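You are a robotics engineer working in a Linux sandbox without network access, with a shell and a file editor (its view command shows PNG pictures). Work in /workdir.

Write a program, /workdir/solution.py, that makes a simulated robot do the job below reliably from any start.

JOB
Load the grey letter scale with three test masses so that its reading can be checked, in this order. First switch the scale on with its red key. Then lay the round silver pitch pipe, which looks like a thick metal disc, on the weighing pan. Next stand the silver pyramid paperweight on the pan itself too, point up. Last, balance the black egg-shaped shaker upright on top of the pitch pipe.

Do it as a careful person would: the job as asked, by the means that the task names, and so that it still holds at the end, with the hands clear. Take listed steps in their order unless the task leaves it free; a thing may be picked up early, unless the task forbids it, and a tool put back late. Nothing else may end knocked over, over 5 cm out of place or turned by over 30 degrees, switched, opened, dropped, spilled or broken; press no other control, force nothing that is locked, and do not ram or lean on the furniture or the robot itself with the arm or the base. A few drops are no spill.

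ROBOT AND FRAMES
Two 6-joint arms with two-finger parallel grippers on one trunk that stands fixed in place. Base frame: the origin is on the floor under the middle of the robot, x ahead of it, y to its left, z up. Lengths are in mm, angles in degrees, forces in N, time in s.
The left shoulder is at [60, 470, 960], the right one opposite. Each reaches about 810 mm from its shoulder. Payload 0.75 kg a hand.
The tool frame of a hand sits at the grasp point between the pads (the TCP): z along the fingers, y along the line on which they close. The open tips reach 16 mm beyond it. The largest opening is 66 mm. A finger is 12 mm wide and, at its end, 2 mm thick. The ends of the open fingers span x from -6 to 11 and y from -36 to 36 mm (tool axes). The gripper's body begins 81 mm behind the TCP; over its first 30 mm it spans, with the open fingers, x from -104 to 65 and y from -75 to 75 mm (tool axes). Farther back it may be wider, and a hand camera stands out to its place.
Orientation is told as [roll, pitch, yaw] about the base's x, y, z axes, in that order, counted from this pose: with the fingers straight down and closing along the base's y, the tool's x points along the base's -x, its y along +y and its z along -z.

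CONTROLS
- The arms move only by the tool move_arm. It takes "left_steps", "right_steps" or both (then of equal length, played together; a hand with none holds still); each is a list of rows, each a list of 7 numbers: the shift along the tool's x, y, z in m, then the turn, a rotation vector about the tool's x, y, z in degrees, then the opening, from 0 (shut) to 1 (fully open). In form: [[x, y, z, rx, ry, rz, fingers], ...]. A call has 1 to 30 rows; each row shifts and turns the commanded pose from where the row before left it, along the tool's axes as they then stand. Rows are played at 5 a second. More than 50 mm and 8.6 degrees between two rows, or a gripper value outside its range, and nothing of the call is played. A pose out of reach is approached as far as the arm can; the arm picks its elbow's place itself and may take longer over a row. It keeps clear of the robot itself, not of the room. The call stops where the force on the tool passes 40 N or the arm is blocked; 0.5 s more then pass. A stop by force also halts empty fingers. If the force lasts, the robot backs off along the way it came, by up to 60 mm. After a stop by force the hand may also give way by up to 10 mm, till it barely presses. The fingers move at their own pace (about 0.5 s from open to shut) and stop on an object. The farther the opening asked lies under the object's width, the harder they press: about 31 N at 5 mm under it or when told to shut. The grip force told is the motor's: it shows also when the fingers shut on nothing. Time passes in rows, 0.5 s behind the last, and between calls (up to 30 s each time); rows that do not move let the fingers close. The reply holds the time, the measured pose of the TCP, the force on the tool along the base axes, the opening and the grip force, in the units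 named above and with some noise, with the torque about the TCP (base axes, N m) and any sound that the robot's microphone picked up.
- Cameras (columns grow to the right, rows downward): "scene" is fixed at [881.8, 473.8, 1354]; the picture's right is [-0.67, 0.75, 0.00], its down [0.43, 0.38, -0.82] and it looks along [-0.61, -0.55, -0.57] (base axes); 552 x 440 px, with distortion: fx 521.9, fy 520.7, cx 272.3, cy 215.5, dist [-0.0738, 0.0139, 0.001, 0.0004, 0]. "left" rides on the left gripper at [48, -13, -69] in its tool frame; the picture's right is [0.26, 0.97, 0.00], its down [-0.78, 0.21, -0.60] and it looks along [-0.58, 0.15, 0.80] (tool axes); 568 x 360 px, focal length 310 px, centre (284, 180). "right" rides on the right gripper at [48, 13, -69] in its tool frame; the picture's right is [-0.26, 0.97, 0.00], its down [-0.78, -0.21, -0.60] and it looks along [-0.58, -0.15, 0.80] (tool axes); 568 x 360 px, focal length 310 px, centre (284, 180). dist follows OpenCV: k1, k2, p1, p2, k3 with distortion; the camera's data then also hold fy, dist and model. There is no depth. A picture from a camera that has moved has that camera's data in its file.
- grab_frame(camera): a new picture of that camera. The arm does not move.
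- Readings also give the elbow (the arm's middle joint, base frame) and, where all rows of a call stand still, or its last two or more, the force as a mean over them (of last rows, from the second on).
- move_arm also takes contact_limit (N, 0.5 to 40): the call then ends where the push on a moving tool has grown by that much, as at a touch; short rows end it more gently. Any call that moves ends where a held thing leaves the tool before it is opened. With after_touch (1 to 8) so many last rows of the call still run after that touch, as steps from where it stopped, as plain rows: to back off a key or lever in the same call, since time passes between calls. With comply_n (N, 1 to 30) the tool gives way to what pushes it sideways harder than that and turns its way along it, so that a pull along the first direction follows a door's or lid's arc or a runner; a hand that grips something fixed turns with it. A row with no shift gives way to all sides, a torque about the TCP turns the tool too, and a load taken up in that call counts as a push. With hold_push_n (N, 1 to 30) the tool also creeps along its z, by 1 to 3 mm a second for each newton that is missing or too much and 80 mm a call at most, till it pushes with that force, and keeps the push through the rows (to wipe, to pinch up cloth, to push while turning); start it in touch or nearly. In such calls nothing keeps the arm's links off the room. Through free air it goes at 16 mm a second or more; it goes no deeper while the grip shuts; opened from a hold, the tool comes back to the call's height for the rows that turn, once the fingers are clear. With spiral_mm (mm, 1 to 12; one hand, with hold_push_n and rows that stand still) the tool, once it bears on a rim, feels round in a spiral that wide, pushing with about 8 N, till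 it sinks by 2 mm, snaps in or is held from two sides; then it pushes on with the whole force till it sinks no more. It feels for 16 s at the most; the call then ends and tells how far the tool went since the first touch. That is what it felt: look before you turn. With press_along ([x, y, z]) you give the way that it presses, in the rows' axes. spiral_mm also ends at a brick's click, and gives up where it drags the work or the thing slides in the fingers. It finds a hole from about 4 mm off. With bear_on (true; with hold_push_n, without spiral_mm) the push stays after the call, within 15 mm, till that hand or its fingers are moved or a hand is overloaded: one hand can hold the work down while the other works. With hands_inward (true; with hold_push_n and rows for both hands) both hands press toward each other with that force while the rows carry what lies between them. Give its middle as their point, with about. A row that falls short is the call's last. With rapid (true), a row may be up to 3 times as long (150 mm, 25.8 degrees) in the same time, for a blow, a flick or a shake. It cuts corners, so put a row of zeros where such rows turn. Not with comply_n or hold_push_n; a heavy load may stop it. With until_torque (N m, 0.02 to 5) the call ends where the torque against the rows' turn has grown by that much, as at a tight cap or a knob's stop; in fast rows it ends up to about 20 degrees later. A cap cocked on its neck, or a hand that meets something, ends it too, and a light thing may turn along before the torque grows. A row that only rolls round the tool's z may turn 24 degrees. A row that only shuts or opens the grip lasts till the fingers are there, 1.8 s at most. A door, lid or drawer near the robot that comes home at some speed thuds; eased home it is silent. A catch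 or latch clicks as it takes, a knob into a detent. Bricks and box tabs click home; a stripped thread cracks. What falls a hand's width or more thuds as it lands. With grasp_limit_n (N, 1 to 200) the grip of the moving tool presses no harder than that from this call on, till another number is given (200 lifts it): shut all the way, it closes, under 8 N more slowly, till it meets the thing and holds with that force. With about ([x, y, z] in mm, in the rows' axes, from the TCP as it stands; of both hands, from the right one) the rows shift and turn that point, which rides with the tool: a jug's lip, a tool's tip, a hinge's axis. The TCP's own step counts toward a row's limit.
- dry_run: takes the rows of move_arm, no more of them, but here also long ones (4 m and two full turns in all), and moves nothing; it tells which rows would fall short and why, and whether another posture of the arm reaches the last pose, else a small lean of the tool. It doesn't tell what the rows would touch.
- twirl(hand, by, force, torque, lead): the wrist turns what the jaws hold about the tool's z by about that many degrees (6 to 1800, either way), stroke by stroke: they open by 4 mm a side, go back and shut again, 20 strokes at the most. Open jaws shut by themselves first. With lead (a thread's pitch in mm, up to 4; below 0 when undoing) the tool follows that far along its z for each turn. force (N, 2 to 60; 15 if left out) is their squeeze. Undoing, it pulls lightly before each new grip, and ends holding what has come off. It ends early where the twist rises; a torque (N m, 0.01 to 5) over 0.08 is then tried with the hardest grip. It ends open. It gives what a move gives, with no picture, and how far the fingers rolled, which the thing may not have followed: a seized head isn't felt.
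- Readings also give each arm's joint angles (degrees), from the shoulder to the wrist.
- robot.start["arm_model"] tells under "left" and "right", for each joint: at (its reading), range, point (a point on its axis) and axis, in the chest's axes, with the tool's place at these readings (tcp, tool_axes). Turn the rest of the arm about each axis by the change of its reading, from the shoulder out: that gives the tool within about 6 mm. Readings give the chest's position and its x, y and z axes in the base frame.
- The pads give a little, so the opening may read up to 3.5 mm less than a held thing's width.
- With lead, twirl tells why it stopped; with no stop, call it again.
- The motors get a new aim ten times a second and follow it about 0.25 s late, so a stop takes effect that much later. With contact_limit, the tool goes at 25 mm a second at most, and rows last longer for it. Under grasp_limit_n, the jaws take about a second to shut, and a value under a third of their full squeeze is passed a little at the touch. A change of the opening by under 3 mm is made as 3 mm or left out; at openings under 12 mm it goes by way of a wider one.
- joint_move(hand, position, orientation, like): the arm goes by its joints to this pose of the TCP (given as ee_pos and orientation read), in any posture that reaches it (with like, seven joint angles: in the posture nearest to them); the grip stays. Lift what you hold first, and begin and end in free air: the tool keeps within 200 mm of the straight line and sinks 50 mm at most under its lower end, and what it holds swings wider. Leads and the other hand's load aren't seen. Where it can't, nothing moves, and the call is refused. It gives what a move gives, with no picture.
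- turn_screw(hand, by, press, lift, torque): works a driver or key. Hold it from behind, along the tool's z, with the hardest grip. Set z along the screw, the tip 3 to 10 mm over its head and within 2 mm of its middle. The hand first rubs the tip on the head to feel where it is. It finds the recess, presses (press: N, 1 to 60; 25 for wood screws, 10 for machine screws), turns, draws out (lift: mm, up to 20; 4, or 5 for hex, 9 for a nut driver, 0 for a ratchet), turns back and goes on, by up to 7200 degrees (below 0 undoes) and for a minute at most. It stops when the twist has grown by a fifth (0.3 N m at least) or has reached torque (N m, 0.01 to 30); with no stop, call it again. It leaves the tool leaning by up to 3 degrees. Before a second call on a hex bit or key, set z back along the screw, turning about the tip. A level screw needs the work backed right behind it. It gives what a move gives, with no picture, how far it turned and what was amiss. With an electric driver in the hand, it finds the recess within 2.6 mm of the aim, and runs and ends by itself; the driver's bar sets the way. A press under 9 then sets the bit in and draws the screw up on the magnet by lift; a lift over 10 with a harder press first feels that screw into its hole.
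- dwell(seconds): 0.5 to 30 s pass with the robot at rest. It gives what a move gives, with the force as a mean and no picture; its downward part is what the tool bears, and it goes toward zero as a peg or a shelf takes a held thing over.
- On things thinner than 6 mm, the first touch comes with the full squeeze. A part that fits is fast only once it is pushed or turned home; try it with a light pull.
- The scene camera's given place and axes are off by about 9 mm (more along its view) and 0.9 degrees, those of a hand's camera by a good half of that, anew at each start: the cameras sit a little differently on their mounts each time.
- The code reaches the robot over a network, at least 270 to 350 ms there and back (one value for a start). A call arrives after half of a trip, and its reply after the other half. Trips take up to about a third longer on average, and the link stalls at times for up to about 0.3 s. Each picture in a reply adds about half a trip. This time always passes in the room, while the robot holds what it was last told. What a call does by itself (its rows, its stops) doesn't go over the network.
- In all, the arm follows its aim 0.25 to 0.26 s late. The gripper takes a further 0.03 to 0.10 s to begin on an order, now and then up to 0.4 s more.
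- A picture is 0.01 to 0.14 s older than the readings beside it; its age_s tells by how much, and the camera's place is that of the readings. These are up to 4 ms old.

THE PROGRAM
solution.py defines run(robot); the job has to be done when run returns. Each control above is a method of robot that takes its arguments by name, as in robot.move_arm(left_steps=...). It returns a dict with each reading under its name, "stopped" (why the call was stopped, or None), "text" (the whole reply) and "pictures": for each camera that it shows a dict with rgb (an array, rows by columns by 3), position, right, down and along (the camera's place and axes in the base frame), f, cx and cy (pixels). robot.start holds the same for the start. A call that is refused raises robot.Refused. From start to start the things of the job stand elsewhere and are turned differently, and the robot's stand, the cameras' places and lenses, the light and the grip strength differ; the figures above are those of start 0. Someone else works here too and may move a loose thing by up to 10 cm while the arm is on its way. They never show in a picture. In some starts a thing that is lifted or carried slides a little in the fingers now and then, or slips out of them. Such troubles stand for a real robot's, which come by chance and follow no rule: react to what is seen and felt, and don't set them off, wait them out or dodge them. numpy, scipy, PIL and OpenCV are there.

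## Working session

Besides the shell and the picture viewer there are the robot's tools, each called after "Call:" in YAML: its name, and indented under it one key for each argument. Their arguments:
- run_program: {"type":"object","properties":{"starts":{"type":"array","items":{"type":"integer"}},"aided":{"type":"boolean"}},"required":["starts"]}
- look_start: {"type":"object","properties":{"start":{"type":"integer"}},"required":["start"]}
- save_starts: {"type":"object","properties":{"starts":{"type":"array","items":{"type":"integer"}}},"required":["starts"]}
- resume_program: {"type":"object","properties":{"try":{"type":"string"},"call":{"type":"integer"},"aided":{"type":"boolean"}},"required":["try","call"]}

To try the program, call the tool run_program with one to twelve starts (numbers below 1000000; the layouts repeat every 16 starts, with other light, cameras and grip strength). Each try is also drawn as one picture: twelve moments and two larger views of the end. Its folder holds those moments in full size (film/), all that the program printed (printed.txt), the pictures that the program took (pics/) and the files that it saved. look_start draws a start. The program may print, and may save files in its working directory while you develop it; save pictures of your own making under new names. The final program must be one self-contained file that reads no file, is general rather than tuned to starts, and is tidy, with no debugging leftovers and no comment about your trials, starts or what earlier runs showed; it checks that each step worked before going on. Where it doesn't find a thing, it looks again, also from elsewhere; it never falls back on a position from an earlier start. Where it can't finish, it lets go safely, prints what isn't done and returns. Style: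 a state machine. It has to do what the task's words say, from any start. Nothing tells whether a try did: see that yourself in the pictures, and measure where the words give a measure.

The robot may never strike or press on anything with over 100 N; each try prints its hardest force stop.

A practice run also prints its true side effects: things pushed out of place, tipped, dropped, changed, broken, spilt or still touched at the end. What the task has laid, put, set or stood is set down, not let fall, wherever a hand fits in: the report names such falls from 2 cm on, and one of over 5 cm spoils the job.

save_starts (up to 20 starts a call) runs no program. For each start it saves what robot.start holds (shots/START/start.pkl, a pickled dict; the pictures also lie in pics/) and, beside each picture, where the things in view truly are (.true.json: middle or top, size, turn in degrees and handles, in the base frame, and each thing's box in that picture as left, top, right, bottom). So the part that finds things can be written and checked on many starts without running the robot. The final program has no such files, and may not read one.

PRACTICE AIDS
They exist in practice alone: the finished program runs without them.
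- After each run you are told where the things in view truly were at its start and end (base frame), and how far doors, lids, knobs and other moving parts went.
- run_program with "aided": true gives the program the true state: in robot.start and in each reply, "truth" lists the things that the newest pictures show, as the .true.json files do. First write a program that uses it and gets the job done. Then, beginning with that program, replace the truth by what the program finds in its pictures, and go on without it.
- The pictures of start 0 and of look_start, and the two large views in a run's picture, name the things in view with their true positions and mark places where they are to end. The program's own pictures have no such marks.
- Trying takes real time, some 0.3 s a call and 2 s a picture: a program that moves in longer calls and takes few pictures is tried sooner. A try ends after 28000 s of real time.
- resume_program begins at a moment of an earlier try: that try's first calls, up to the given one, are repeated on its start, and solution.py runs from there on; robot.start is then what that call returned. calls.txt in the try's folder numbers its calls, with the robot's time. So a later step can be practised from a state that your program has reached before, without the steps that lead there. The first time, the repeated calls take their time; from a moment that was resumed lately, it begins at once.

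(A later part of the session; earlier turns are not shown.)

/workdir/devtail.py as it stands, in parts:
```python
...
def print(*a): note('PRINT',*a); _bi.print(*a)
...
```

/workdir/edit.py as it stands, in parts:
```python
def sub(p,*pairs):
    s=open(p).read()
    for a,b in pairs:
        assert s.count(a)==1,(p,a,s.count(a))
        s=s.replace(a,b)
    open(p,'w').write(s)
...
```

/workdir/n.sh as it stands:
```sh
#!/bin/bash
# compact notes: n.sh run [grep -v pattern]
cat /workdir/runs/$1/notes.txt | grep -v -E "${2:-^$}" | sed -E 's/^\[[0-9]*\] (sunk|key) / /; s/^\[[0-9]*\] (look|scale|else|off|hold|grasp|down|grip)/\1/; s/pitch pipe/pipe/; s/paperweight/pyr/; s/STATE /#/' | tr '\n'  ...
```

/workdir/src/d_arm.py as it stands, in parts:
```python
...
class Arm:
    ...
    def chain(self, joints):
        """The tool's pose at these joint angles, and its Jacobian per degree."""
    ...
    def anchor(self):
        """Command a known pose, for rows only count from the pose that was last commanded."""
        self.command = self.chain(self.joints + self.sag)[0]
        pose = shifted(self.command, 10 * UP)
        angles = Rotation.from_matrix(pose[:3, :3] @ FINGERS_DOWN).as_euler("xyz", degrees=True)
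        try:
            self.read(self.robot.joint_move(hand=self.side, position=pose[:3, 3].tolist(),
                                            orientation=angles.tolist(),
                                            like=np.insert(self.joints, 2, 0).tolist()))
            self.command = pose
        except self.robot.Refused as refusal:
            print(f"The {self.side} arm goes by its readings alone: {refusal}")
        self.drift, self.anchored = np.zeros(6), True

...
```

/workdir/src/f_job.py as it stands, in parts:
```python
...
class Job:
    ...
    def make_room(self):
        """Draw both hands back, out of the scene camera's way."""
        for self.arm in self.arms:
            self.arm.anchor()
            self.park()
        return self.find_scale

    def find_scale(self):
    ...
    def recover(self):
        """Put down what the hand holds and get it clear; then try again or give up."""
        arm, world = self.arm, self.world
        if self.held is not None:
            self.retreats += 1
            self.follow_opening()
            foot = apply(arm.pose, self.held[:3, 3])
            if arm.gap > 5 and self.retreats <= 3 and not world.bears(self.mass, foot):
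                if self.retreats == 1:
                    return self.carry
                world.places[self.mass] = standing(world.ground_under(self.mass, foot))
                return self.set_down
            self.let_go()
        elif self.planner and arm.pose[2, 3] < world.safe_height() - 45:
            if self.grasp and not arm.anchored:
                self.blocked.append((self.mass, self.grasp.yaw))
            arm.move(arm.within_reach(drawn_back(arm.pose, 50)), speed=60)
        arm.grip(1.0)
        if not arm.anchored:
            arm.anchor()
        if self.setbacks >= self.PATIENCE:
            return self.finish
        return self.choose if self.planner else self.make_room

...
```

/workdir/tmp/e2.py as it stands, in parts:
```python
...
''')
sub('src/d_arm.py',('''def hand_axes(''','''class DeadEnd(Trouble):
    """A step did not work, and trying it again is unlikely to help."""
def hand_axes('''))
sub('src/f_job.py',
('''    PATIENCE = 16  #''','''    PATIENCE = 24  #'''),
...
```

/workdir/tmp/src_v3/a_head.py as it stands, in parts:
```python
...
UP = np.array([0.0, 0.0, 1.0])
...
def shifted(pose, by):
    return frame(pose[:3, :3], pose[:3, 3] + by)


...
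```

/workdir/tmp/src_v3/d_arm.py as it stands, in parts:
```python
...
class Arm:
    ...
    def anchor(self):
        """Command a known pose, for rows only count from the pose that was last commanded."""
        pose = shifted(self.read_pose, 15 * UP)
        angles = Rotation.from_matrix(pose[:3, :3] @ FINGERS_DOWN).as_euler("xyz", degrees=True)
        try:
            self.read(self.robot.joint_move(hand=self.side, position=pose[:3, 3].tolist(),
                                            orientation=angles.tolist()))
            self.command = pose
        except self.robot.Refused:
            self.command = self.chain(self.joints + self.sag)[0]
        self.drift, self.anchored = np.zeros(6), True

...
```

```bash
cd /workdir && export OMP_NUM_THREADS=1 && cat > tmp/k.py <<'E'
from edit import *
sub('src/d_arm.py',
('''        self.command = self.chain(self.joints + self.sag)[0]
        pose = shifted(self.command, 10 * UP)
''','''        likely = self.chain(self.joints + self.sag)[0]
        pose = shifted(likely, 10 * UP)
'''),
('''        except self.robot.Refused as refusal:
            print(f"The {self.side} arm goes by its readings alone: {refusal}")
''','''        except self.robot.Refused:
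            self.command = likely
'''))
sub('src/f_job.py',
('''                if self.retreats == 1:
                    return self.carry
''','''                arm.anchor()
                if self.retreats == 1:
                    return self.carry
'''),
('''        if not arm.anchored:
            arm.anchor()
''','''        arm.anchor()
'''))
sub('src/d_arm.py',('''        """Command a known pose, for rows only count from the pose that was last commanded."""
''','''        """Command a known pose unless the commanded one is known, for rows count from that."""
        if self.anchored:
            return
'''))
E
python3 - < tmp/k.py; ./build.sh
```

```text
name trouble 1249
name trouble 1248
unused set()
long [] lines 1674
```

Call:
run_program:
  starts: [55,56,57,58,59,60,61,62]

```text
start 55: the program ran to its end; ended at 220 s after 139 calls; force stops 0; side effects: none; picture: runs/027_start55/film.png
truly, at the start (base frame, mm): letter scale power key middle [383.0, -213.0, 830.0], slid to -0.0 (shut 0.0, open 3.0); pitch pipe middle [278.0, -223.0, 814.0], turned -19.0 degrees; letter scale weighing pan top [416.0, -308.0, 839.0], turned 179.0 degrees; pyramid paperweight middle [558.0, -408.0, 842.0], turned -56.0 degrees; tall hand shaker middle [549.0, -138.0, 840.0], turned 89.0 degrees; internet router pairing key middle [401.0, -500.0, 840.0], slid to -0.0 (shut 0.0, open 3.0); letter scale pan middle [416.0, -308.0, 837.0], slid to -0.0 (shut -1.0, open 6.0); internet router power switch middle [400.0, -533.0, 843.0], turned to 24.0 degrees (shut 0.0, open 24.0); internet router right aerial middle [383.0, -607.0, 888.0], turned to 0.0 degrees (shut 0.0, open 80.0); letter scale cord middle [305.0, -557.0, 823.0]; letter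 scale plug middle [286.0, -685.0, 936.0], turned 179.0 degrees; letter scale middle [416.0, -283.0, 817.0], turned 179.0 degrees; letter scale tare key middle [355.0, -212.0, 830.0], slid to -0.0 (shut 0.0, open 3.0); internet router middle [470.0, -545.0, 822.0], turned 179.0 degrees; work room light switch middle [86.0, -691.0, 1167.0], turned to 24.0 degrees (shut 0.0, open 24.0); internet router left aerial middle [553.0, -611.0, 888.0], turned to 0.0 degrees (shut 0.0, open 80.0)
truly, at the end (base frame, mm): letter scale power key middle [383.0, -213.0, 830.0], slid to -0.0 (shut 0.0, open 3.0); pitch pipe middle [374.0, -286.0, 846.0], turned -18.0 degrees; letter scale weighing pan top [416.0, -308.0, 838.0], turned 179.0 degrees; pyramid paperweight middle [456.0, -331.0, 874.0], turned -56.0 degrees; tall hand shaker middle [375.0, -285.0, 888.0], turned 90.0 degrees; letter scale pan middle [416.0, -308.0, 836.0], slid to 0.8 (shut -1.0, open 6.0); internet router pairing key middle [401.0, -500.0, 840.0], slid to -0.0 (shut 0.0, open 3.0); internet router power switch middle [400.0, -533.0, 843.0], turned to 24.0 degrees (shut 0.0, open 24.0); internet router right aerial middle [383.0, -607.0, 888.0], turned to 0.0 degrees (shut 0.0, open 80.0); letter scale middle [416.0, -283.0, 817.0], turned 179.0 degrees; letter scale tare key middle [355.0, -212.0, 830.0], slid to -0.0 (shut 0.0, open 3.0); letter scale cord middle [305.0, -557.0, 823.0]; letter scale plug middle [286.0, -685.0, 936.0], turned 179.0 degrees; internet router middle [470.0, -545.0, 822.0], turned 179.0 degrees; work room light switch middle [86.0, -691.0, 1167.0], turned to 24.0 degrees (shut 0.0, open 24.0); internet router left aerial middle [553.0, -611.0, 888.0], turned to 0.0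 degrees (shut 0.0, open 80.0)
truly, parts that move: letter scale power key slides from 0 (shut) to 3 (open) mm: -0 at the start, -0 to 2.6 on the way, -0 at the end; internet router pairing key slides from 0 (shut) to 3 (open) mm: -0 at the start, -0 to -0 on the way, -0 at the end; letter scale pan slides from -1 (shut) to 6 (open) mm: -0 at the start, -0 to 2.8 on the way, 0.8 at the end; internet router power switch turns from 0 (shut) to 24 (open) degrees: 24 at the start, 24 to 24 on the way, 24 at the end; internet router right aerial turns from 0 (shut) to 80 (open) degrees: 0 at the start, 0 to 0 on the way, 0 at the end; letter scale tare key slides from 0 (shut) to 3 (open) mm: -0 at the start, -0 to -0 on the way, -0 at the end; work room light switch turns from 0 (shut) to 24 (open) degrees: 24 at the start, 24 to 24 on the way, 24 at the end; internet router left aerial turns from 0 (shut) to 80 (open) degrees: 0 at the start, 0 to 0 on the way, 0 at the end
The scale is on and loaded.

start 56: the program ran to its end; ended at 231 s after 146 calls; force stops 0; side effects: none; picture: runs/027_start56/film.png
truly, at the start (base frame, mm): letter scale power key middle [409.0, 112.0, 821.0], slid to -0.0 (shut 0.0, open 3.0); pitch pipe middle [396.0, -24.0, 805.0], turned 122.0 degrees; letter scale weighing pan top [502.0, 73.0, 830.0], turned -133.0 degrees; pyramid paperweight middle [623.0, 159.0, 833.0], turned -115.0 degrees; tall hand shaker middle [551.0, 209.0, 831.0], turned 69.0 degrees; letter scale tare key middle [390.0, 91.0, 821.0], slid to -0.0 (shut 0.0, open 3.0); letter scale middle [484.0, 90.0, 808.0], turned -133.0 degrees; letter scale pan middle [502.0, 73.0, 828.0], slid to -0.0 (shut -1.0, open 6.0); certificate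 middle [639.0, 301.0, 797.0], its own corners [[613.0, 427.0, 797.0], [511.0, 319.0, 797.0], [664.0, 175.0, 798.0], [766.0, 283.0, 797.0]], 100% lying open; internet router pairing key middle [636.0, -65.0, 831.0], slid to -0.0 (shut 0.0, open 3.0); letter scale cord middle [615.0, -174.0, 813.0]; paper shredder start key middle [218.0, -277.0, 679.0], slid to -0.0 (shut 0.0, open 3.0)
truly, at the end (base frame, mm): letter scale power key middle [409.0, 112.0, 821.0], slid to -0.0 (shut 0.0, open 3.0); pitch pipe middle [457.0, 57.0, 837.0], turned -157.0 degrees; letter scale weighing pan top [502.0, 73.0, 829.0], turned -133.0 degrees; pyramid paperweight middle [530.0, 103.0, 865.0], turned -114.0 degrees; tall hand shaker middle [459.0, 55.0, 879.0], turned -1.0 degrees; letter scale tare key middle [390.0, 91.0, 821.0], slid to -0.0 (shut 0.0, open 3.0); paper shredder start key middle [218.0, -277.0, 679.0], slid to -0.0 (shut 0.0, open 3.0); paper shredder power switch middle [170.0, -328.0, 682.0], turned to -0.0 degrees (shut 0.0, open 24.0); letter scale middle [484.0, 90.0, 808.0], turned -133.0 degrees
truly, parts that move: letter scale power key slides from 0 (shut) to 3 (open) mm: -0 at the start, -0 to 1.9 on the way, -0 at the end; letter scale tare key slides from 0 (shut) to 3 (open) mm: -0 at the start, -0 to -0 on the way, -0 at the end; letter scale pan slides from -1 (shut) to 6 (open) mm: -0 at the start, -0 to 3.8 on the way, 0.8 at the end; internet router pairing key slides from 0 (shut) to 3 (open) mm: -0 at the start, -0 to -0 on the way, -0 at the end; paper shredder start key slides from 0 (shut) to 3 (open) mm: -0 at the start, -0 to -0 on the way, -0 at the end; paper shredder power switch turns from 0 (shut) to 24 (open) degrees: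 -0 at the start, -0 to -0 on the way, -0 at the end; internet router power switch turns from 0 (shut) to 24 (open) degrees: 24 at the start, 24 to 24 on the way, 24 at the end; internet router right aerial turns from 0 (shut) to 80 (open) degrees: 0 at the start, 0 to 0 on the way, 0 at the end
Setback: the pitch pipe is not where it was
The scale is on and loaded.

start 57: the program ran to its end; ended at 250 s after 146 calls; force stops 0; side effects: none; picture: runs/027_start57/film.png
truly, at the start (base frame, mm): letter scale power key middle [392.0, 140.0, 825.0], slid to -0.0 (shut 0.0, open 3.0); pitch pipe middle [326.0, 46.0, 809.0], turned 58.0 degrees; letter scale weighing pan top [487.0, 105.0, 834.0], turned -130.0 degrees; pyramid paperweight middle [522.0, 252.0, 837.0], turned 26.0 degrees; tall hand shaker middle [439.0, 323.0, 835.0], turned -88.0 degrees; letter scale tare key middle [374.0, 118.0, 825.0], slid to -0.0 (shut 0.0, open 3.0); letter scale pan middle [487.0, 105.0, 832.0], slid to -0.0 (shut -1.0, open 6.0); letter scale middle [468.0, 121.0, 812.0], turned -130.0 degrees; internet router pairing key middle [627.0, -26.0, 835.0], slid to -0.0 (shut 0.0, open 3.0); certificate middle [612.0, 340.0, 802.0], its own corners [[581.0, 464.0, 801.0], [484.0, 352.0, 802.0], [644.0, 215.0, 802.0], [740.0, 328.0, 802.0]], 100% lying open; letter scale cord middle [612.0, -136.0, 818.0]; internet router power switch middle [653.0, -47.0, 838.0], turned to 24.0 degrees (shut 0.0, open 24.0); internet router right aerial middle [700.0, -107.0, 883.0], turned to 0.0 degrees (shut 0.0, open 80.0); letter scale plug middle [700.0, -231.0, 931.0], turned -130.0 degrees; internet router middle [705.0, 0.0, 817.0], turned -130.0 degrees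; paper shredder start key middle [220.0, -258.0, 683.0], slid to -0.0 (shut 0.0, open 3.0)
truly, at the end (base frame, mm): letter scale power key middle [391.0, 140.0, 825.0], slid to -0.0 (shut 0.0, open 3.0); pitch pipe middle [443.0, 86.0, 841.0], turned 87.0 degrees; letter scale weighing pan top [487.0, 106.0, 833.0], turned -130.0 degrees; pyramid paperweight middle [496.0, 153.0, 869.0], turned -14.0 degrees; tall hand shaker middle [442.0, 87.0, 883.0], turned -109.0 degrees; letter scale tare key middle [373.0, 118.0, 825.0], slid to -0.0 (shut 0.0, open 3.0); paper shredder power switch middle [175.0, -312.0, 686.0], turned to -0.0 degrees (shut 0.0, open 24.0); paper shredder start key middle [220.0, -258.0, 683.0], slid to -0.0 (shut 0.0, open 3.0); letter scale middle [468.0, 122.0, 812.0], turned -130.0 degrees; letter scale pan middle [487.0, 106.0, 831.0], slid to 0.8 (shut -1.0, open 6.0)
truly, parts that move: letter scale power key slides from 0 (shut) to 3 (open) mm: -0 at the start, -0 to 2.8 on the way, -0 at the end; letter scale tare key slides from 0 (shut) to 3 (open) mm: -0 at the start, -0 to -0 on the way, -0 at the end; letter scale pan slides from -1 (shut) to 6 (open) mm: -0 at the start, -0 to 3.9 on the way, 0.8 at the end; internet router pairing key slides from 0 (shut) to 3 (open) mm: -0 at the start, -0 to -0 on the way, -0 at the end; internet router power switch turns from 0 (shut) to 24 (open) degrees: 24 at the start, 24 to 24 on the way, 24 at the end; internet router right aerial turns from 0 (shut) to 80 (open) degrees: 0 at the start, 0 to 0 on the way, 0 at the end; paper shredder start key slides from 0 (shut) to 3 (open) mm: -0 at the start, -0 to -0 on the way, -0 at the end; paper shredder feed lid turns from 0 (shut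) to 95 (open) degrees: -0 at the start, -0 to -0 on the way, -0 at the end
Setback: the pitch pipe is not where it was
The scale is on and loaded.

start 58: the program ran to its end; ended at 226 s after 143 calls; force stops 0; side effects: none; picture: runs/027_start58/film.png
truly, at the start (base frame, mm): letter scale power key middle [464.0, 117.0, 823.0], slid to -0.0 (shut 0.0, open 3.0); pitch pipe middle [416.0, 3.0, 807.0], turned 59.0 degrees; letter scale weighing pan top [555.0, 73.0, 832.0], turned -136.0 degrees; pyramid paperweight middle [664.0, 166.0, 835.0], turned 117.0 degrees; tall hand shaker middle [579.0, 256.0, 834.0], turned -13.0 degrees; letter scale tare key middle [444.0, 97.0, 823.0], slid to -0.0 (shut 0.0, open 3.0); letter scale pan middle [555.0, 73.0, 830.0], slid to -0.0 (shut -1.0, open 6.0); letter scale middle [538.0, 91.0, 810.0], turned -136.0 degrees; letter scale cord middle [656.0, -179.0, 816.0]; paper shredder start key middle [255.0, -263.0, 681.0], slid to -0.0 (shut 0.0, open 3.0); internet router pairing key middle [682.0, -71.0, 833.0], slid to -0.0 (shut 0.0, open 3.0); internet router power switch middle [706.0, -95.0, 836.0], turned to 24.0 degrees (shut 0.0, open 24.0); paper shredder feed lid middle [405.0, -331.0, 686.0], turned to -0.0 degrees (shut 0.0, open 95.0); paper shredder power switch middle [204.0, -311.0, 684.0], turned to -0.0 degrees (shut 0.0, open 24.0); internet router right aerial middle [747.0, -158.0, 881.0], turned to 0.0 degrees (shut 0.0, open 80.0); internet router middle [762.0, -53.0, 815.0], turned -136.0 degrees
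truly, at the end (base frame, mm): letter scale power key middle [464.0, 117.0, 823.0], slid to -0.0 (shut 0.0, open 3.0); pitch pipe middle [511.0, 60.0, 840.0], turned 29.0 degrees; letter scale weighing pan top [555.0, 73.0, 832.0], turned -136.0 degrees; pyramid paperweight middle [582.0, 104.0, 868.0], turned 157.0 degrees; tall hand shaker middle [511.0, 61.0, 882.0], turned -34.0 degrees; letter scale tare key middle [444.0, 97.0, 823.0], slid to -0.0 (shut 0.0, open 3.0); paper shredder power switch middle [204.0, -311.0, 684.0], turned to -0.0 degrees (shut 0.0, open 24.0); paper shredder start key middle [255.0, -263.0, 681.0], slid to -0.0 (shut 0.0, open 3.0); paper shredder plug middle [492.0, -520.0, 859.0], turned -136.0 degrees
truly, parts that move: letter scale power key slides from 0 (shut) to 3 (open) mm: -0 at the start, -0 to 1.8 on the way, -0 at the end; letter scale tare key slides from 0 (shut) to 3 (open) mm: -0 at the start, -0 to -0 on the way, -0 at the end; letter scale pan slides from -1 (shut) to 6 (open) mm: -0 at the start, -0 to 2.4 on the way, 0.8 at the end; paper shredder start key slides from 0 (shut) to 3 (open) mm: -0 at the start, -0 to -0 on the way, -0 at the end; internet router pairing key slides from 0 (shut) to 3 (open) mm: -0 at the start, -0 to -0 on the way, -0 at the end; internet router power switch turns from 0 (shut) to 24 (open) degrees: 24 at the start, 24 to 24 on the way, 24 at the end; paper shredder feed lid turns from 0 (shut) to 95 (open) degrees: -0 at the start, -0 to -0 on the way, -0 at the end; paper shredder power switch turns from 0 (shut) to 24 (open) degrees: -0 at the start, -0 to -0 on the way, -0 at the end
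The scale is on and loaded.

start 59: the program ran to its end; ended at 222 s after 146 calls; force stops 0; side effects: none; picture: runs/027_start59/film.png
truly, at the start (base frame, mm): letter scale power key middle [375.0, -210.0, 819.0], slid to -0.0 (shut 0.0, open 3.0); pitch pipe middle [274.0, -284.0, 803.0], turned -1.0 degrees; letter scale weighing pan top [407.0, -307.0, 828.0], turned 178.0 degrees; pyramid paperweight middle [569.0, -406.0, 831.0], turned 102.0 degrees; tall hand shaker middle [558.0, -219.0, 829.0], turned 69.0 degrees; letter scale pan middle [407.0, -307.0, 826.0], slid to -0.0 (shut -1.0, open 6.0); letter scale tare key middle [347.0, -209.0, 819.0], slid to -0.0 (shut 0.0, open 3.0); letter scale middle [407.0, -282.0, 806.0], turned 178.0 degrees; internet router pairing key middle [390.0, -498.0, 829.0], slid to -0.0 (shut 0.0, open 3.0); internet router power switch middle [389.0, -532.0, 832.0], turned to 24.0 degrees (shut 0.0, open 24.0); letter scale cord middle [294.0, -554.0, 812.0]; internet router right aerial middle [371.0, -605.0, 877.0], turned to 0.0 degrees (shut 0.0, open 80.0); internet router middle [458.0, -544.0, 811.0], turned 178.0 degrees; letter scale plug middle [273.0, -682.0, 925.0], turned 178.0 degrees; internet router left aerial middle [541.0, -611.0, 877.0], turned to 0.0 degrees (shut 0.0, open 80.0)
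truly, at the end (base frame, mm): letter scale power key middle [375.0, -210.0, 819.0], slid to -0.0 (shut 0.0, open 3.0); pitch pipe middle [368.0, -281.0, 835.0], turned 19.0 degrees; letter scale weighing pan top [407.0, -306.0, 827.0], turned 178.0 degrees; pyramid paperweight middle [451.0, -335.0, 863.0], turned 122.0 degrees; tall hand shaker middle [371.0, -281.0, 877.0], turned 69.0 degrees; letter scale pan middle [407.0, -306.0, 825.0], slid to 0.8 (shut -1.0, open 6.0); internet router pairing key middle [390.0, -498.0, 829.0], slid to -0.0 (shut 0.0, open 3.0); letter scale tare key middle [347.0, -209.0, 819.0], slid to -0.0 (shut 0.0, open 3.0); letter scale middle [407.0, -281.0, 806.0], turned 178.0 degrees; internet router power switch middle [389.0, -532.0, 832.0], turned to 24.0 degrees (shut 0.0, open 24.0); internet router right aerial middle [371.0, -605.0, 877.0], turned to 0.0 degrees (shut 0.0, open 80.0); letter scale cord middle [294.0, -553.0, 812.0]; letter scale plug middle [273.0, -682.0, 925.0], turned 178.0 degrees; internet router middle [458.0, -544.0, 811.0], turned 178.0 degrees; internet router left aerial middle [541.0, -611.0, 877.0], turned to 0.0 degrees (shut 0.0, open 80.0)
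truly, parts that move: letter scale power key slides from 0 (shut) to 3 (open) mm: -0 at the start, -0 to 2.9 on the way, -0 at the end; letter scale pan slides from -1 (shut) to 6 (open) mm: -0 at the start, -0 to 2.4 on the way, 0.8 at the end; letter scale tare key slides from 0 (shut) to 3 (open) mm: -0 at the start, -0 to -0 on the way, -0 at the end; internet router pairing key slides from 0 (shut) to 3 (open) mm: -0 at the start, -0 to -0 on the way, -0 at the end; internet router power switch turns from 0 (shut) to 24 (open) degrees: 24 at the start, 24 to 24 on the way, 24 at the end; internet router right aerial turns from 0 (shut) to 80 (open) degrees: 0 at the start, 0 to 0 on the way, 0 at the end; internet router left aerial turns from 0 (shut) to 80 (open) degrees: 0 at the start, 0 to 0 on the way, 0 at the end; counter right top drawer slides from 0 (shut) to 360 (open) mm: 0 at the start, 0 to 0 on the way, 0 at the end
The scale is on and loaded.

start 60: the program ran to its end; ended at 289 s after 171 calls; force stops 0; side effects: none; picture: runs/027_start60/film.png
truly, at the start (base frame, mm): letter scale power key middle [390.0, -244.0, 833.0], slid to -0.0 (shut 0.0, open 3.0); pitch pipe middle [290.0, -212.0, 817.0], turned 1.0 degrees; letter scale weighing pan top [414.0, -342.0, 842.0], turned 174.0 degrees; pyramid paperweight middle [546.0, -441.0, 845.0], turned -157.0 degrees; tall hand shaker middle [558.0, -172.0, 843.0], turned -173.0 degrees; letter scale pan middle [414.0, -342.0, 840.0], slid to -0.0 (shut -1.0, open 6.0); letter scale tare key middle [362.0, -241.0, 833.0], slid to -0.0 (shut 0.0, open 3.0); letter scale middle [417.0, -317.0, 820.0], turned 174.0 degrees; internet router pairing key middle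 [383.0, -532.0, 843.0], slid to -0.0 (shut 0.0, open 3.0); internet router power switch middle [379.0, -565.0, 846.0], turned to 24.0 degrees (shut 0.0, open 24.0); internet router right aerial middle [356.0, -637.0, 891.0], turned to 0.0 degrees (shut 0.0, open 80.0); letter scale cord middle [283.0, -580.0, 826.0]; internet router middle [448.0, -582.0, 825.0], turned 174.0 degrees; letter scale plug middle [252.0, -706.0, 939.0], turned 174.0 degrees; internet router left aerial middle [525.0, -656.0, 891.0], turned to 0.0 degrees (shut 0.0, open 80.0); certificate middle [679.0, -317.0, 810.0], its own corners [[765.0, -221.0, 810.0], [618.0, -203.0, 810.0], [593.0, -412.0, 811.0], [740.0, -430.0, 810.0]], 100% lying open
truly, at the end (base frame, mm): letter scale power key middle [390.0, -243.0, 833.0], slid to -0.0 (shut 0.0, open 3.0); pitch pipe middle [375.0, -316.0, 850.0], turned 34.0 degrees; letter scale weighing pan top [414.0, -342.0, 842.0], turned 174.0 degrees; pyramid paperweight middle [453.0, -367.0, 878.0], turned -156.0 degrees; tall hand shaker middle [378.0, -316.0, 892.0], turned -173.0 degrees; letter scale pan middle [414.0, -342.0, 840.0], slid to 0.8 (shut -1.0, open 6.0); internet router pairing key middle [383.0, -532.0, 843.0], slid to -0.0 (shut 0.0, open 3.0); letter scale tare key middle [362.0, -240.0, 833.0], slid to -0.0 (shut 0.0, open 3.0); letter scale middle [417.0, -317.0, 820.0], turned 174.0 degrees; internet router power switch middle [379.0, -565.0, 846.0], turned to 24.0 degrees (shut 0.0, open 24.0); internet router right aerial middle [356.0, -637.0, 891.0], turned to 0.0 degrees (shut 0.0, open 80.0); letter scale cord middle [283.0, -579.0, 826.0]; letter scale plug middle [252.0, -706.0, 939.0], turned 174.0 degrees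; internet router middle [448.0, -582.0, 825.0], turned 174.0 degrees; internet router left aerial middle [525.0, -656.0, 891.0], turned to 0.0 degrees (shut 0.0, open 80.0)
truly, parts that move: letter scale power key slides from 0 (shut) to 3 (open) mm: -0 at the start, -0 to 2.2 on the way, -0 at the end; letter scale pan slides from -1 (shut) to 6 (open) mm: -0 at the start, -0 to 3.4 on the way, 0.8 at the end; letter scale tare key slides from 0 (shut) to 3 (open) mm: -0 at the start, -0 to -0 on the way, -0 at the end; internet router pairing key slides from 0 (shut) to 3 (open) mm: -0 at the start, -0 to -0 on the way, -0 at the end; internet router power switch turns from 0 (shut) to 24 (open) degrees: 24 at the start, 24 to 24 on the way, 24 at the end; internet router right aerial turns from 0 (shut) to 80 (open) degrees: 0 at the start, 0 to 0 on the way, 0 at the end; internet router left aerial turns from 0 (shut) to 80 (open) degrees: 0 at the start, 0 to 0 on the way, 0 at the end; work room light switch turns from 0 (shut) to 24 (open) degrees: 24 at the start, 24 to 24 on the way, 24 at the end
Setback: the load slipped
Setback: the pitch pipe is not where it was
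The scale is on and loaded.

start 61: the program ran to its end; ended at 227 s after 140 calls; force stops 0; side effects: none; picture: runs/027_start61/film.png
truly, at the start (base frame, mm): letter scale power key middle [397.0, 142.0, 826.0], slid to -0.0 (shut 0.0, open 3.0); pitch pipe middle [384.0, 9.0, 810.0], turned -135.0 degrees; letter scale weighing pan top [489.0, 100.0, 835.0], turned -134.0 degrees; pyramid paperweight middle [536.0, 263.0, 838.0], turned 41.0 degrees; tall hand shaker middle [389.0, 259.0, 836.0], turned -156.0 degrees; letter scale tare key middle [377.0, 122.0, 826.0], slid to -0.0 (shut 0.0, open 3.0); letter scale pan middle [489.0, 100.0, 833.0], slid to -0.0 (shut -1.0, open 6.0); letter scale middle [471.0, 118.0, 813.0], turned -134.0 degrees; certificate middle [632.0, 325.0, 802.0], its own corners [[610.0, 451.0, 802.0], [505.0, 346.0, 802.0], [654.0, 198.0, 803.0], [758.0, 303.0, 802.0]], 100% lying open; internet router pairing key middle [619.0, -41.0, 836.0], slid to -0.0 (shut 0.0, open 3.0); letter scale cord middle [595.0, -150.0, 818.0]; internet router power switch middle [643.0, -64.0, 839.0], turned to 24.0 degrees (shut 0.0, open 24.0); paper shredder start key middle [196.0, -242.0, 684.0], slid to -0.0 (shut 0.0, open 3.0); outgoing letter middle [729.0, 481.0, 805.0], turned 138.0 degrees; internet router right aerial middle [686.0, -127.0, 884.0], turned to 0.0 degrees (shut 0.0, open 80.0); paper shredder feed lid middle [348.0, -307.0, 688.0], turned to -0.0 degrees (shut 0.0, open 95.0)
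truly, at the end (base frame, mm): letter scale power key middle [397.0, 142.0, 826.0], slid to -0.0 (shut 0.0, open 3.0); pitch pipe middle [445.0, 85.0, 842.0], turned -74.0 degrees; letter scale weighing pan top [489.0, 100.0, 834.0], turned -134.0 degrees; pyramid paperweight middle [502.0, 146.0, 870.0], turned 72.0 degrees; tall hand shaker middle [445.0, 85.0, 884.0], turned -167.0 degrees; work room light switch middle [545.0, -402.0, 1162.0], turned to 24.0 degrees (shut 0.0, open 24.0); letter scale tare key middle [377.0, 122.0, 826.0], slid to -0.0 (shut 0.0, open 3.0); paper shredder power switch middle [146.0, -292.0, 687.0], turned to -0.0 degrees (shut 0.0, open 24.0); paper shredder start key middle [196.0, -242.0, 684.0], slid to -0.0 (shut 0.0, open 3.0); paper shredder plug middle [439.0, -494.0, 862.0], turned -134.0 degrees
truly, parts that move: letter scale power key slides from 0 (shut) to 3 (open) mm: -0 at the start, -0 to 3 on the way, -0 at the end; letter scale tare key slides from 0 (shut) to 3 (open) mm: -0 at the start, -0 to -0 on the way, -0 at the end; letter scale pan slides from -1 (shut) to 6 (open) mm: -0 at the start, -0 to 3.7 on the way, 0.8 at the end; internet router pairing key slides from 0 (shut) to 3 (open) mm: -0 at the start, -0 to -0 on the way, -0 at the end; internet router power switch turns from 0 (shut) to 24 (open) degrees: 24 at the start, 24 to 24 on the way, 24 at the end; paper shredder start key slides from 0 (shut) to 3 (open) mm: -0 at the start, -0 to -0 on the way, -0 at the end; internet router right aerial turns from 0 (shut) to 80 (open) degrees: 0 at the start, 0 to 0 on the way, 0 at the end; paper shredder feed lid turns from 0 (shut) to 95 (open) degrees: -0 at the start, -0 to -0 on the way, -0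 at the end
The scale is on and loaded.

start 62: the program ran to its end; ended at 236 s after 144 calls; force stops 0; side effects: none; picture: runs/027_start62/film.png
truly, at the start (base frame, mm): letter scale power key middle [432.0, 141.0, 817.0], slid to -0.0 (shut 0.0, open 3.0); pitch pipe middle [337.0, 57.0, 801.0], turned 158.0 degrees; letter scale weighing pan top [526.0, 103.0, 826.0], turned -132.0 degrees; pyramid paperweight middle [630.0, 189.0, 829.0], turned -136.0 degrees; tall hand shaker middle [496.0, 325.0, 827.0], turned -110.0 degrees; letter scale tare key middle [413.0, 120.0, 817.0], slid to -0.0 (shut 0.0, open 3.0); letter scale pan middle [526.0, 103.0, 824.0], slid to -0.0 (shut -1.0, open 6.0); letter scale middle [507.0, 120.0, 804.0], turned -132.0 degrees; certificate middle [659.0, 333.0, 794.0], its own corners [[631.0, 459.0, 794.0], [531.0, 350.0, 794.0], [686.0, 208.0, 794.0], [786.0, 317.0, 794.0]], 100% lying open; internet router pairing key middle [662.0, -33.0, 827.0], slid to -0.0 (shut 0.0, open 3.0); letter scale cord middle [642.0, -142.0, 810.0]; internet router power switch middle [686.0, -55.0, 830.0], turned to 24.0 degrees (shut 0.0, open 24.0); paper shredder start key middle [247.0, -251.0, 675.0], slid to -0.0 (shut 0.0, open 3.0); internet router right aerial middle [731.0, -116.0, 875.0], turned to 0.0 degrees (shut 0.0, open 80.0); outgoing letter middle [750.0, 494.0, 796.0], turned 140.0 degrees; paper shredder feed lid middle [401.0, -310.0, 680.0], turned to -0.0 degrees (shut 0.0, open 95.0)
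truly, at the end (base frame, mm): letter scale power key middle [432.0, 141.0, 817.0], slid to -0.0 (shut 0.0, open 3.0); pitch pipe middle [483.0, 87.0, 833.0], turned 168.0 degrees; letter scale weighing pan top [526.0, 103.0, 825.0], turned -132.0 degrees; pyramid paperweight middle [569.0, 115.0, 861.0], turned -125.0 degrees; tall hand shaker middle [484.0, 86.0, 875.0], turned -131.0 degrees; letter scale tare key middle [413.0, 120.0, 817.0], slid to -0.0 (shut 0.0, open 3.0); paper shredder power switch middle [199.0, -303.0, 678.0], turned to -0.0 degrees (shut 0.0, open 24.0); paper shredder start key middle [247.0, -251.0, 675.0], slid to -0.0 (shut 0.0, open 3.0)
truly, parts that move: letter scale power key slides from 0 (shut) to 3 (open) mm: -0 at the start, -0 to 3 on the way, -0 at the end; letter scale tare key slides from 0 (shut) to 3 (open) mm: -0 at the start, -0 to -0 on the way, -0 at the end; letter scale pan slides from -1 (shut) to 6 (open) mm: -0 at the start, -0 to 3.5 on the way, 0.8 at the end; internet router pairing key slides from 0 (shut) to 3 (open) mm: -0 at the start, -0 to -0 on the way, -0 at the end; internet router power switch turns from 0 (shut) to 24 (open) degrees: 24 at the start, 24 to 24 on the way, 24 at the end; paper shredder start key slides from 0 (shut) to 3 (open) mm: -0 at the start, -0 to -0 on the way, -0 at the end; internet router right aerial turns from 0 (shut) to 80 (open) degrees: 0 at the start, 0 to 0 on the way, 0 at the end; paper shredder feed lid turns from 0 (shut) to 95 (open) degrees: -0 at the start, -0 to -0 on the way, -0 at the end
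The scale is on and loaded.
```

```bash
cd /workdir && for s in 56 57; do ./n.sh 027_start$s 'key |scale 0|sunk|hold|#choose' | cut -c1-1100; echo; done; ./n.sh 027_start60 'key |scale 0|sunk|#choose' | cut -c300-2300; echo; ./n.sh 025_start51 'key |scale 0|sunk|hold|#choose' | cut -c1-1100;echo;  ./n.sh 025_start49 'key |scale 0|sunk|hold|#choose' | cut -c1-1400
```

```text
[1] #make_room;[5] #find_scale;[6] #calibrate;[16] calib [0. 0.1 0.1 -3. -0.2 -0.5 -0.4 1.3 0.1] 0.13 [3.6 -2.4 -6.3];[16] #survey;[18] pipe 0.98 [403. -13.8 798.1];[18] shaker 0.95 [557.7 218.9 798.4];[18] pyr 0.94 [627.6 166.2 797.8];[18] #choose;[18] #switch_on;[20] display 0.99 0.02;[26] TEXT ['heard: click'];[26] pressed [1. 0.6 -1. ];[31] display 0.99 1.27;[31] #choose;[31] #approach;grasp pipe [20 -100 12 0];look S shaker 0.61 [-1 0 0];else 0.61 [-0.9 -0.3 -0.3];look S pyr 0.85 [0 0 0];look H pipe 0.97 [2 -2 1];grasp pipe [22 -100 15 0];[34] #take;look H pipe 0.23 [-7 -6 -1];else 0.98 [-4.9 28.1 -2.1];[36] PRINT Setback: the pipe is not where it was;[36] #recover;[38] #choose;[38] #approach;grasp pipe [15 -123 6 0];look S shaker 0.62 [-1 0 0];else 0.62 [-1.1 -0.5 -0.3];look S pyr 0.88 [0 0 0];look H pipe 0.95 [-1 0 0];grasp pipe [15 -123 6 0];[41] #take;look H pipe 0.92 [0 -1 -1];off 0.27;down [0.2 -1.1 0.9];grip 58.80 0.83 [0.9 -0.1 1.3];[49] #carry;[60] #set_down;look S shaker 0.62 [-1 0 0];else 0.62 [-1.2 0. -0.3];look S pyr 0.84 [0 0 0];[67] placed [1.1 -0.9 -2.2];look H p

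[1] #make_room;[5] #find_scale;[6] #calibrate;[16] calib [-0. 0. -0.3 4.2 1.2 1.5 -0.3 -0.9 0.5] 0.14 [-5.7 0.7 -3. ];[16] #survey;[18] shaker 0.98 [431.6 311.7 800.8];[18] pipe 0.95 [313.1 36.7 799.6];[18] pyr 0.91 [515.6 239. 799. ];[18] #choose;[18] #switch_on;[20] display 1.00 0.02;[27] TEXT ['heard: click'];[27] pressed [-1. -1.2 -2.4];[32] display 0.99 1.28;[32] #choose;[32] #approach;grasp pipe [2 -80 0 0];look S shaker 0.93 [-2 -1 0];look S pyr 0.88 [-6 -2 1];look H pipe 0.96 [-1 1 -1];grasp pipe [2 -80 0 0];[35] #take;look H pipe 0.15 [2 -14 2];else 0.74 [50.2 -43.8 1.3];[37] PRINT Setback: the pipe is not where it was;[37] #recover;[39] #choose;[39] #approach;grasp pipe [6 -83 3 0];look S shaker 0.93 [-2 -1 0];look S pyr 0.87 [-6 -2 1];look H pipe 0.96 [0 -1 -1];grasp pipe [6 -83 3 0];[42] #take;look H pipe 0.96 [0 0 -1];off 0.60;down [-1. -0.7 -1.1];grip 58.80 0.92 [-1.3 0. 0.5];[50] #carry;[59] #set_down;look S shaker 0.93 [-2 -1 0];look S pyr 0.86 [-6 -2 1];[66] placed [-0.3 -0.9 -1.7];look H pipe 0.94 [0 0 -1];[70] #choose;[70] #approach;grasp pyr [10 38 0 0];look H pyr

] display 0.99 0.03;[26] TEXT ['heard: click'];[26] pressed [0.6 -1.4 -1.5];look H shaker 0.91 [0 0 1];[31] display 0.99 1.05;[31] #choose;[31] #approach;grasp pipe [2 17 0 0];look S shaker 0.94 [-2 -2 0];look S pyr 0.84 [-5 -2 0];look H pipe 0.84 [2 1 -3];grasp pipe [3 16 0 0];[34] #take;look H pipe 0.85 [0 0 0];off 0.31;down [-0.5 -1.3 0.6];grip 58.20 0.80 [1.1 -1.9 0.5];[41] #carry;[42] STOP stopped in row 5 (right hand): the held thing left the tool; the commanded pose is now the;[42] PRINT Setback: the load slipped;[42] #recover;look H pipe 0.92 [0 0 -3];[48] #choose;[48] #approach;grasp pipe [3 11 0 0];look S shaker 0.94 [-2 -2 0];look S pyr 0.83 [-6 -2 0];look H pipe 0.89 [1 0 -1];grasp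 pipe [3 11 0 0];[51] #take;[53] fallen 0.30 0.38 67.11;look H pipe 0.38 [21 12 26];else 0.95 [13.8 28.6 0.2];[53] PRINT Setback: the pipe is not where it was;[53] #recover;[55] #choose;[55] #approach;grasp pipe [4 -2 0 0];look S shaker 0.94 [-2 -2 0];look S pyr 0.84 [-6 -2 0];look H pipe 0.94 [-2 -1 2];grasp pipe [4 -2 0 0];[58] #take;look H pipe 0.92 [0 0 0];off 0.55;down [0. -0.5 -1.6];grip 58.20 0.72 [0.8 -2.4 -0.2];[66] #carry;hold 58.20 0.73 0.73 0.1 [127 -140 12];hold 58.20 0.65 0.65 0.1 [118 -101 13];hold 58.20 0.57 0.58 -0.2 [108 -63 14];hold 58.20 0.63 0.63 -0.4 [74 -41 14];hold 58.20 0.56 0.55 -0.6 [42 -22 14];[77] #set_down;look S shaker 0.93 [-2 -2 0];look S pyr 0.84 [-5 -2 0];[83] placed [0.3 -0.4 -2.4];look H pipe 0.70 [0 0 0];else 0.70 [-0.4 0.1 -0.4];[87] #choose;[87] #approach;grasp pyr [1 7 0 0];look S shaker 0.93 [-2 -2 0];look S pipe 0.83 [-1 -2 0];look H pyr 0.92 [0 1 0];grasp pyr [1 7 0 0];[90] #take;look H pyr 0.90 [-1 0 0];off 1.17;look H pyr 0.91 [0 0 1];off 0.60;down [1.2 -0.2 -0.6];grip 53.50 0.94 [0.6 -1.7 0.6];[100] #carry;hold 53.50 0.47 0.78 -7.4 [-144 85 11];[103] SLID;[103] #carry;hold 53.50 0.78 0.78 0.1 [-143 85 15];hold 53.50 0.71 0.71 -0.1 [-118 69 18];hold 53.50 0.71 0.71 -0.0 [-94 53 17];hold 53.50 0.71 0.70 -0.8 [-67 37 18];hold 53.50 0.6

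[1] #make_room;[5] #find_scale;[6] #calibrate;[16] calib [0. 0.1 -0.2 2. 0.2 -3.5 -0.8 0.2 1. ] 0.13 [0.6 -4.1 6.4];[16] #survey;[18] pyr 0.88 [572. -560.9 796. ];[18] shaker 0.77 [686.8 -268. 796.5];[18] pipe 0.74 [291.4 -329.1 796. ];[18] #choose;[18] #switch_on;[20] display 0.97 0.02;[26] TEXT ['heard: click'];[26] pressed [0.6 0.9 -1.3];[31] display 0.97 0.86;[31] #choose;[31] #approach;grasp pipe [0 31 0 0];look S pyr 0.88 [0 0 0];look S shaker 0.71 [-3 2 0];look H pipe 0.77 [0 1 -2];grasp pipe [1 32 0 0];[34] #take;look H pipe 0.00 [-291 328 -794];else 0.83 [59.9 50.8 0.3];[36] PRINT Setback: the pipe is not where it was;[36] #recover;[38] #choose;[38] #approach;grasp pipe [2 54 0 0];look S pyr 0.89 [0 0 0];look S shaker 0.71 [-3 2 0];look H pipe 0.71 [-2 -1 -1];grasp pipe [2 54 0 0];[41] #take;look H pipe 0.79 [-1 -1 2];off -0.58;down [0.9 0.2 -0.4];grip 58.00 0.87 [-0.9 0.6 0.8];[49] #carry;[63] #set_down;look S pyr 0.87 [0 0 0];look S shaker 0.70 [-2 2 0];else 0.70 [-2.4 2.2 -0.3];[69] placed [1.2 0.6 -2.1];look H pipe 0.86 [0 0 0];[73] #choose;[73] #approach;grasp pyr [2 -1

[1] #make_room;[5] #find_scale;[6] #calibrate;scale 1.00;[16] calib [-0. 0.2 0.5 -2.9 0.8 -1.6 -0.4 0.7 0.5] 0.12 [2. -7.2 -3.7];[16] #survey;[18] shaker 1.00 [430.8 309.8 791.9];[18] pipe 0.99 [376.6 -10.3 791.7];[18] pyr 0.86 [669.3 160.6 791.1];[18] #choose;[18] #switch_on;[20] display 1.00 0.03;[26] TEXT ['heard: click'];[26] pressed [0.3 -0.5 -1.5];[31] display 1.00 1.11;[31] #choose;[31] #approach;grasp pipe [9 -77 6 0];look S shaker 0.99 [-1 -1 0];look S pyr 0.74 [-4 -2 0];look H pipe 0.97 [1 -1 0];grasp pipe [9 -77 6 0];[34] #take;look H pipe 0.15 [-8 -6 -1];else 0.39 [-56.4 -27.8 0.6];[36] PRINT Setback: the pipe is not to be seen where it was;[36] #recover;[38] #choose;[38] #seek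;[40] seek 0.73 [338.1 33.5 791.5];[40] #choose;[40] #approach;grasp pipe [3 -88 0 0];look S shaker 0.99 [-1 -1 0];look S pyr 0.76 [-4 -2 0];look H pipe 0.99 [-1 -1 0];grasp pipe [2 -88 0 0];[43] #take;look H pipe 0.96 [0 0 1];off 1.80;look H pipe 0.94 [0 0 0];off -0.50;down [-0.6 -0.8 -1.4];grip 58.00 0.86 [-2.6 -0.8 0.2];[53] #carry;[64] #set_down;look S shaker 1.00 [-1 -1 0];look S pyr 0.75 [-4 -2 0];[71] placed [1.5 -0. -2.2];look H pipe 0.94 [0 0 0];[75] #choose;[75] #approach;grasp pyr [43 -37 36 0];look H pyr 0.91 [-1 -3 -1];grasp pyr [42 -37 36 0];[78] #take;look H pyr 0.88 [0 1 0];off -0.29;look H pyr 0.84 [0 0 1];off -1.03;down [-0.2 -0.3 -1.1];grip 53.60 0.92 [-0. 0.4 0.7];[88] #car
```

```bash
cd /workdir && for m in "pitch pipe" paperweight shaker; do echo $m; grep -h "look H $m" runs/0{19,20,21,25,27}_*/notes.txt | sed -E "s/.*look H $m ([0-9.]+) \[(.*)\]/\1 \2/" | awk '{if ($2*$2+$3*$3<36) print $1}' | sort -n | awk '{a[NR]=$1} END{for(i=1;i<=22;i++) printf a[i]" "; print " n="NR, "median", a[int(NR/2)]}'; done; echo display; grep -h "display" runs/0{19,20,21,25,27}_*/notes.txt | awk '{print $4}' | sort -n | awk '{if($1<0.2) lo=$1; else if(!hi) hi=$1} END{print lo,hi}'; grep -h "display" runs/0{19,20,21,25,27}_*/notes.txt | awk '{print $3}' | sort -n | head -3; echo calib; grep -h "calib " runs/0{19,20,21,25,27}_*/notes.txt | sed -E 's/.*\] ([0-9.]+) \[.*/\1/' | sort -n | tail -3; echo scale;  grep -h "] scale " runs/0{19,20,21,25,27}_*/notes.txt | awk '{print $3}' | sort -n | head -5; echo survey; grep -h -E "^\[[0-9]+\] (pitch pipe|paperweight|shaker) " runs/0{19,20,21,25,27}_*/notes.txt | sed -E 's/pitch pipe/pipe/' | awk '{print $3,$2}' | sort -n | head -8; grep -h PRINT runs/0{19,20,21,25,27}_*/notes.txt | cut -d' ' -f3- | sort | uniq -c; grep -c "SLID"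 runs/0{19,20,21,25,27}_*/notes.txt | grep -v ':0'
```

```text
pitch pipe
0.41 0.44 0.44 0.50 0.50 0.62 0.63 0.70 0.71 0.72 0.72 0.72 0.73 0.73 0.74 0.74 0.75 0.75 0.76 0.77 0.77 0.77  n=165 median 0.89
paperweight
0.31 0.65 0.70 0.70 0.71 0.71 0.72 0.73 0.75 0.76 0.76 0.76 0.78 0.78 0.78 0.78 0.78 0.78 0.79 0.79 0.79 0.79  n=249 median 0.88
shaker
0.58 0.61 0.63 0.64 0.67 0.69 0.70 0.70 0.71 0.71 0.72 0.72 0.72 0.73 0.74 0.74 0.74 0.75 0.75 0.76 0.76 0.77  n=263 median 0.93
display
0.03 0.54
0.86
0.88
0.89
calib
0.17
0.17
0.17
scale
0.90
0.91
0.93
0.93
0.93
survey
0.51 pipe
0.74 pipe
0.74 shaker
0.77 shaker
0.79 shaker
0.80 paperweight
0.80 pipe
0.80 shaker
      2 Not done: the letter scale is not switched on; the pitch pipe is not on the pan; the paperweight is not on the pan; the shaker is not on the pitch pipe; the last look has not confirmed the load
      2 Not done: the paperweight is not on the pan; the shaker is not on the pitch pipe; the last look has not confirmed the load
      1 Not done: the pitch pipe is not on the pan; the shaker is not on the pitch pipe; the last look has not confirmed the load
      2 Not done: the shaker is not on the pitch pipe; the last look has not confirmed the load
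      2 Setback: injected
     22 Setback: the arm was stopped on its way
     16 Setback: the hand cannot look there
      9 Setback: the load slipped
      3 Setback: the paperweight is not to be seen where it was
      2 Setback: the paperweight is not where it was
     15 Setback: the paperweight is out of reach
      8 Setback: the pitch pipe is not to be seen where it was
      7 Setback: the pitch pipe is not where it was
      2 Setback: the shaker does not stand in its place
      4 Setback: the shaker is not to be seen where it was
      2 Setback: the shaker is not where it was
     27 Setback: the shaker is nowhere to be seen
      2 Setback: the shaker is out of reach
      4 Setback: the shaker was put back for a new grip
     29 The scale is on and loaded.
runs/019_start12/notes.txt:1
runs/019_start8/notes.txt:1
runs/019_start9/notes.txt:1
runs/020_start25/notes.txt:2
runs/021_start39/notes.txt:2
runs/021_start42/notes.txt:2
runs/025_start44/notes.txt:1
runs/025_start47/notes.txt:1
runs/025_start49/notes.txt:1
runs/025_start53/notes.txt:1
runs/025_start54/notes.txt:1
runs/027_start60/notes.txt:1
```

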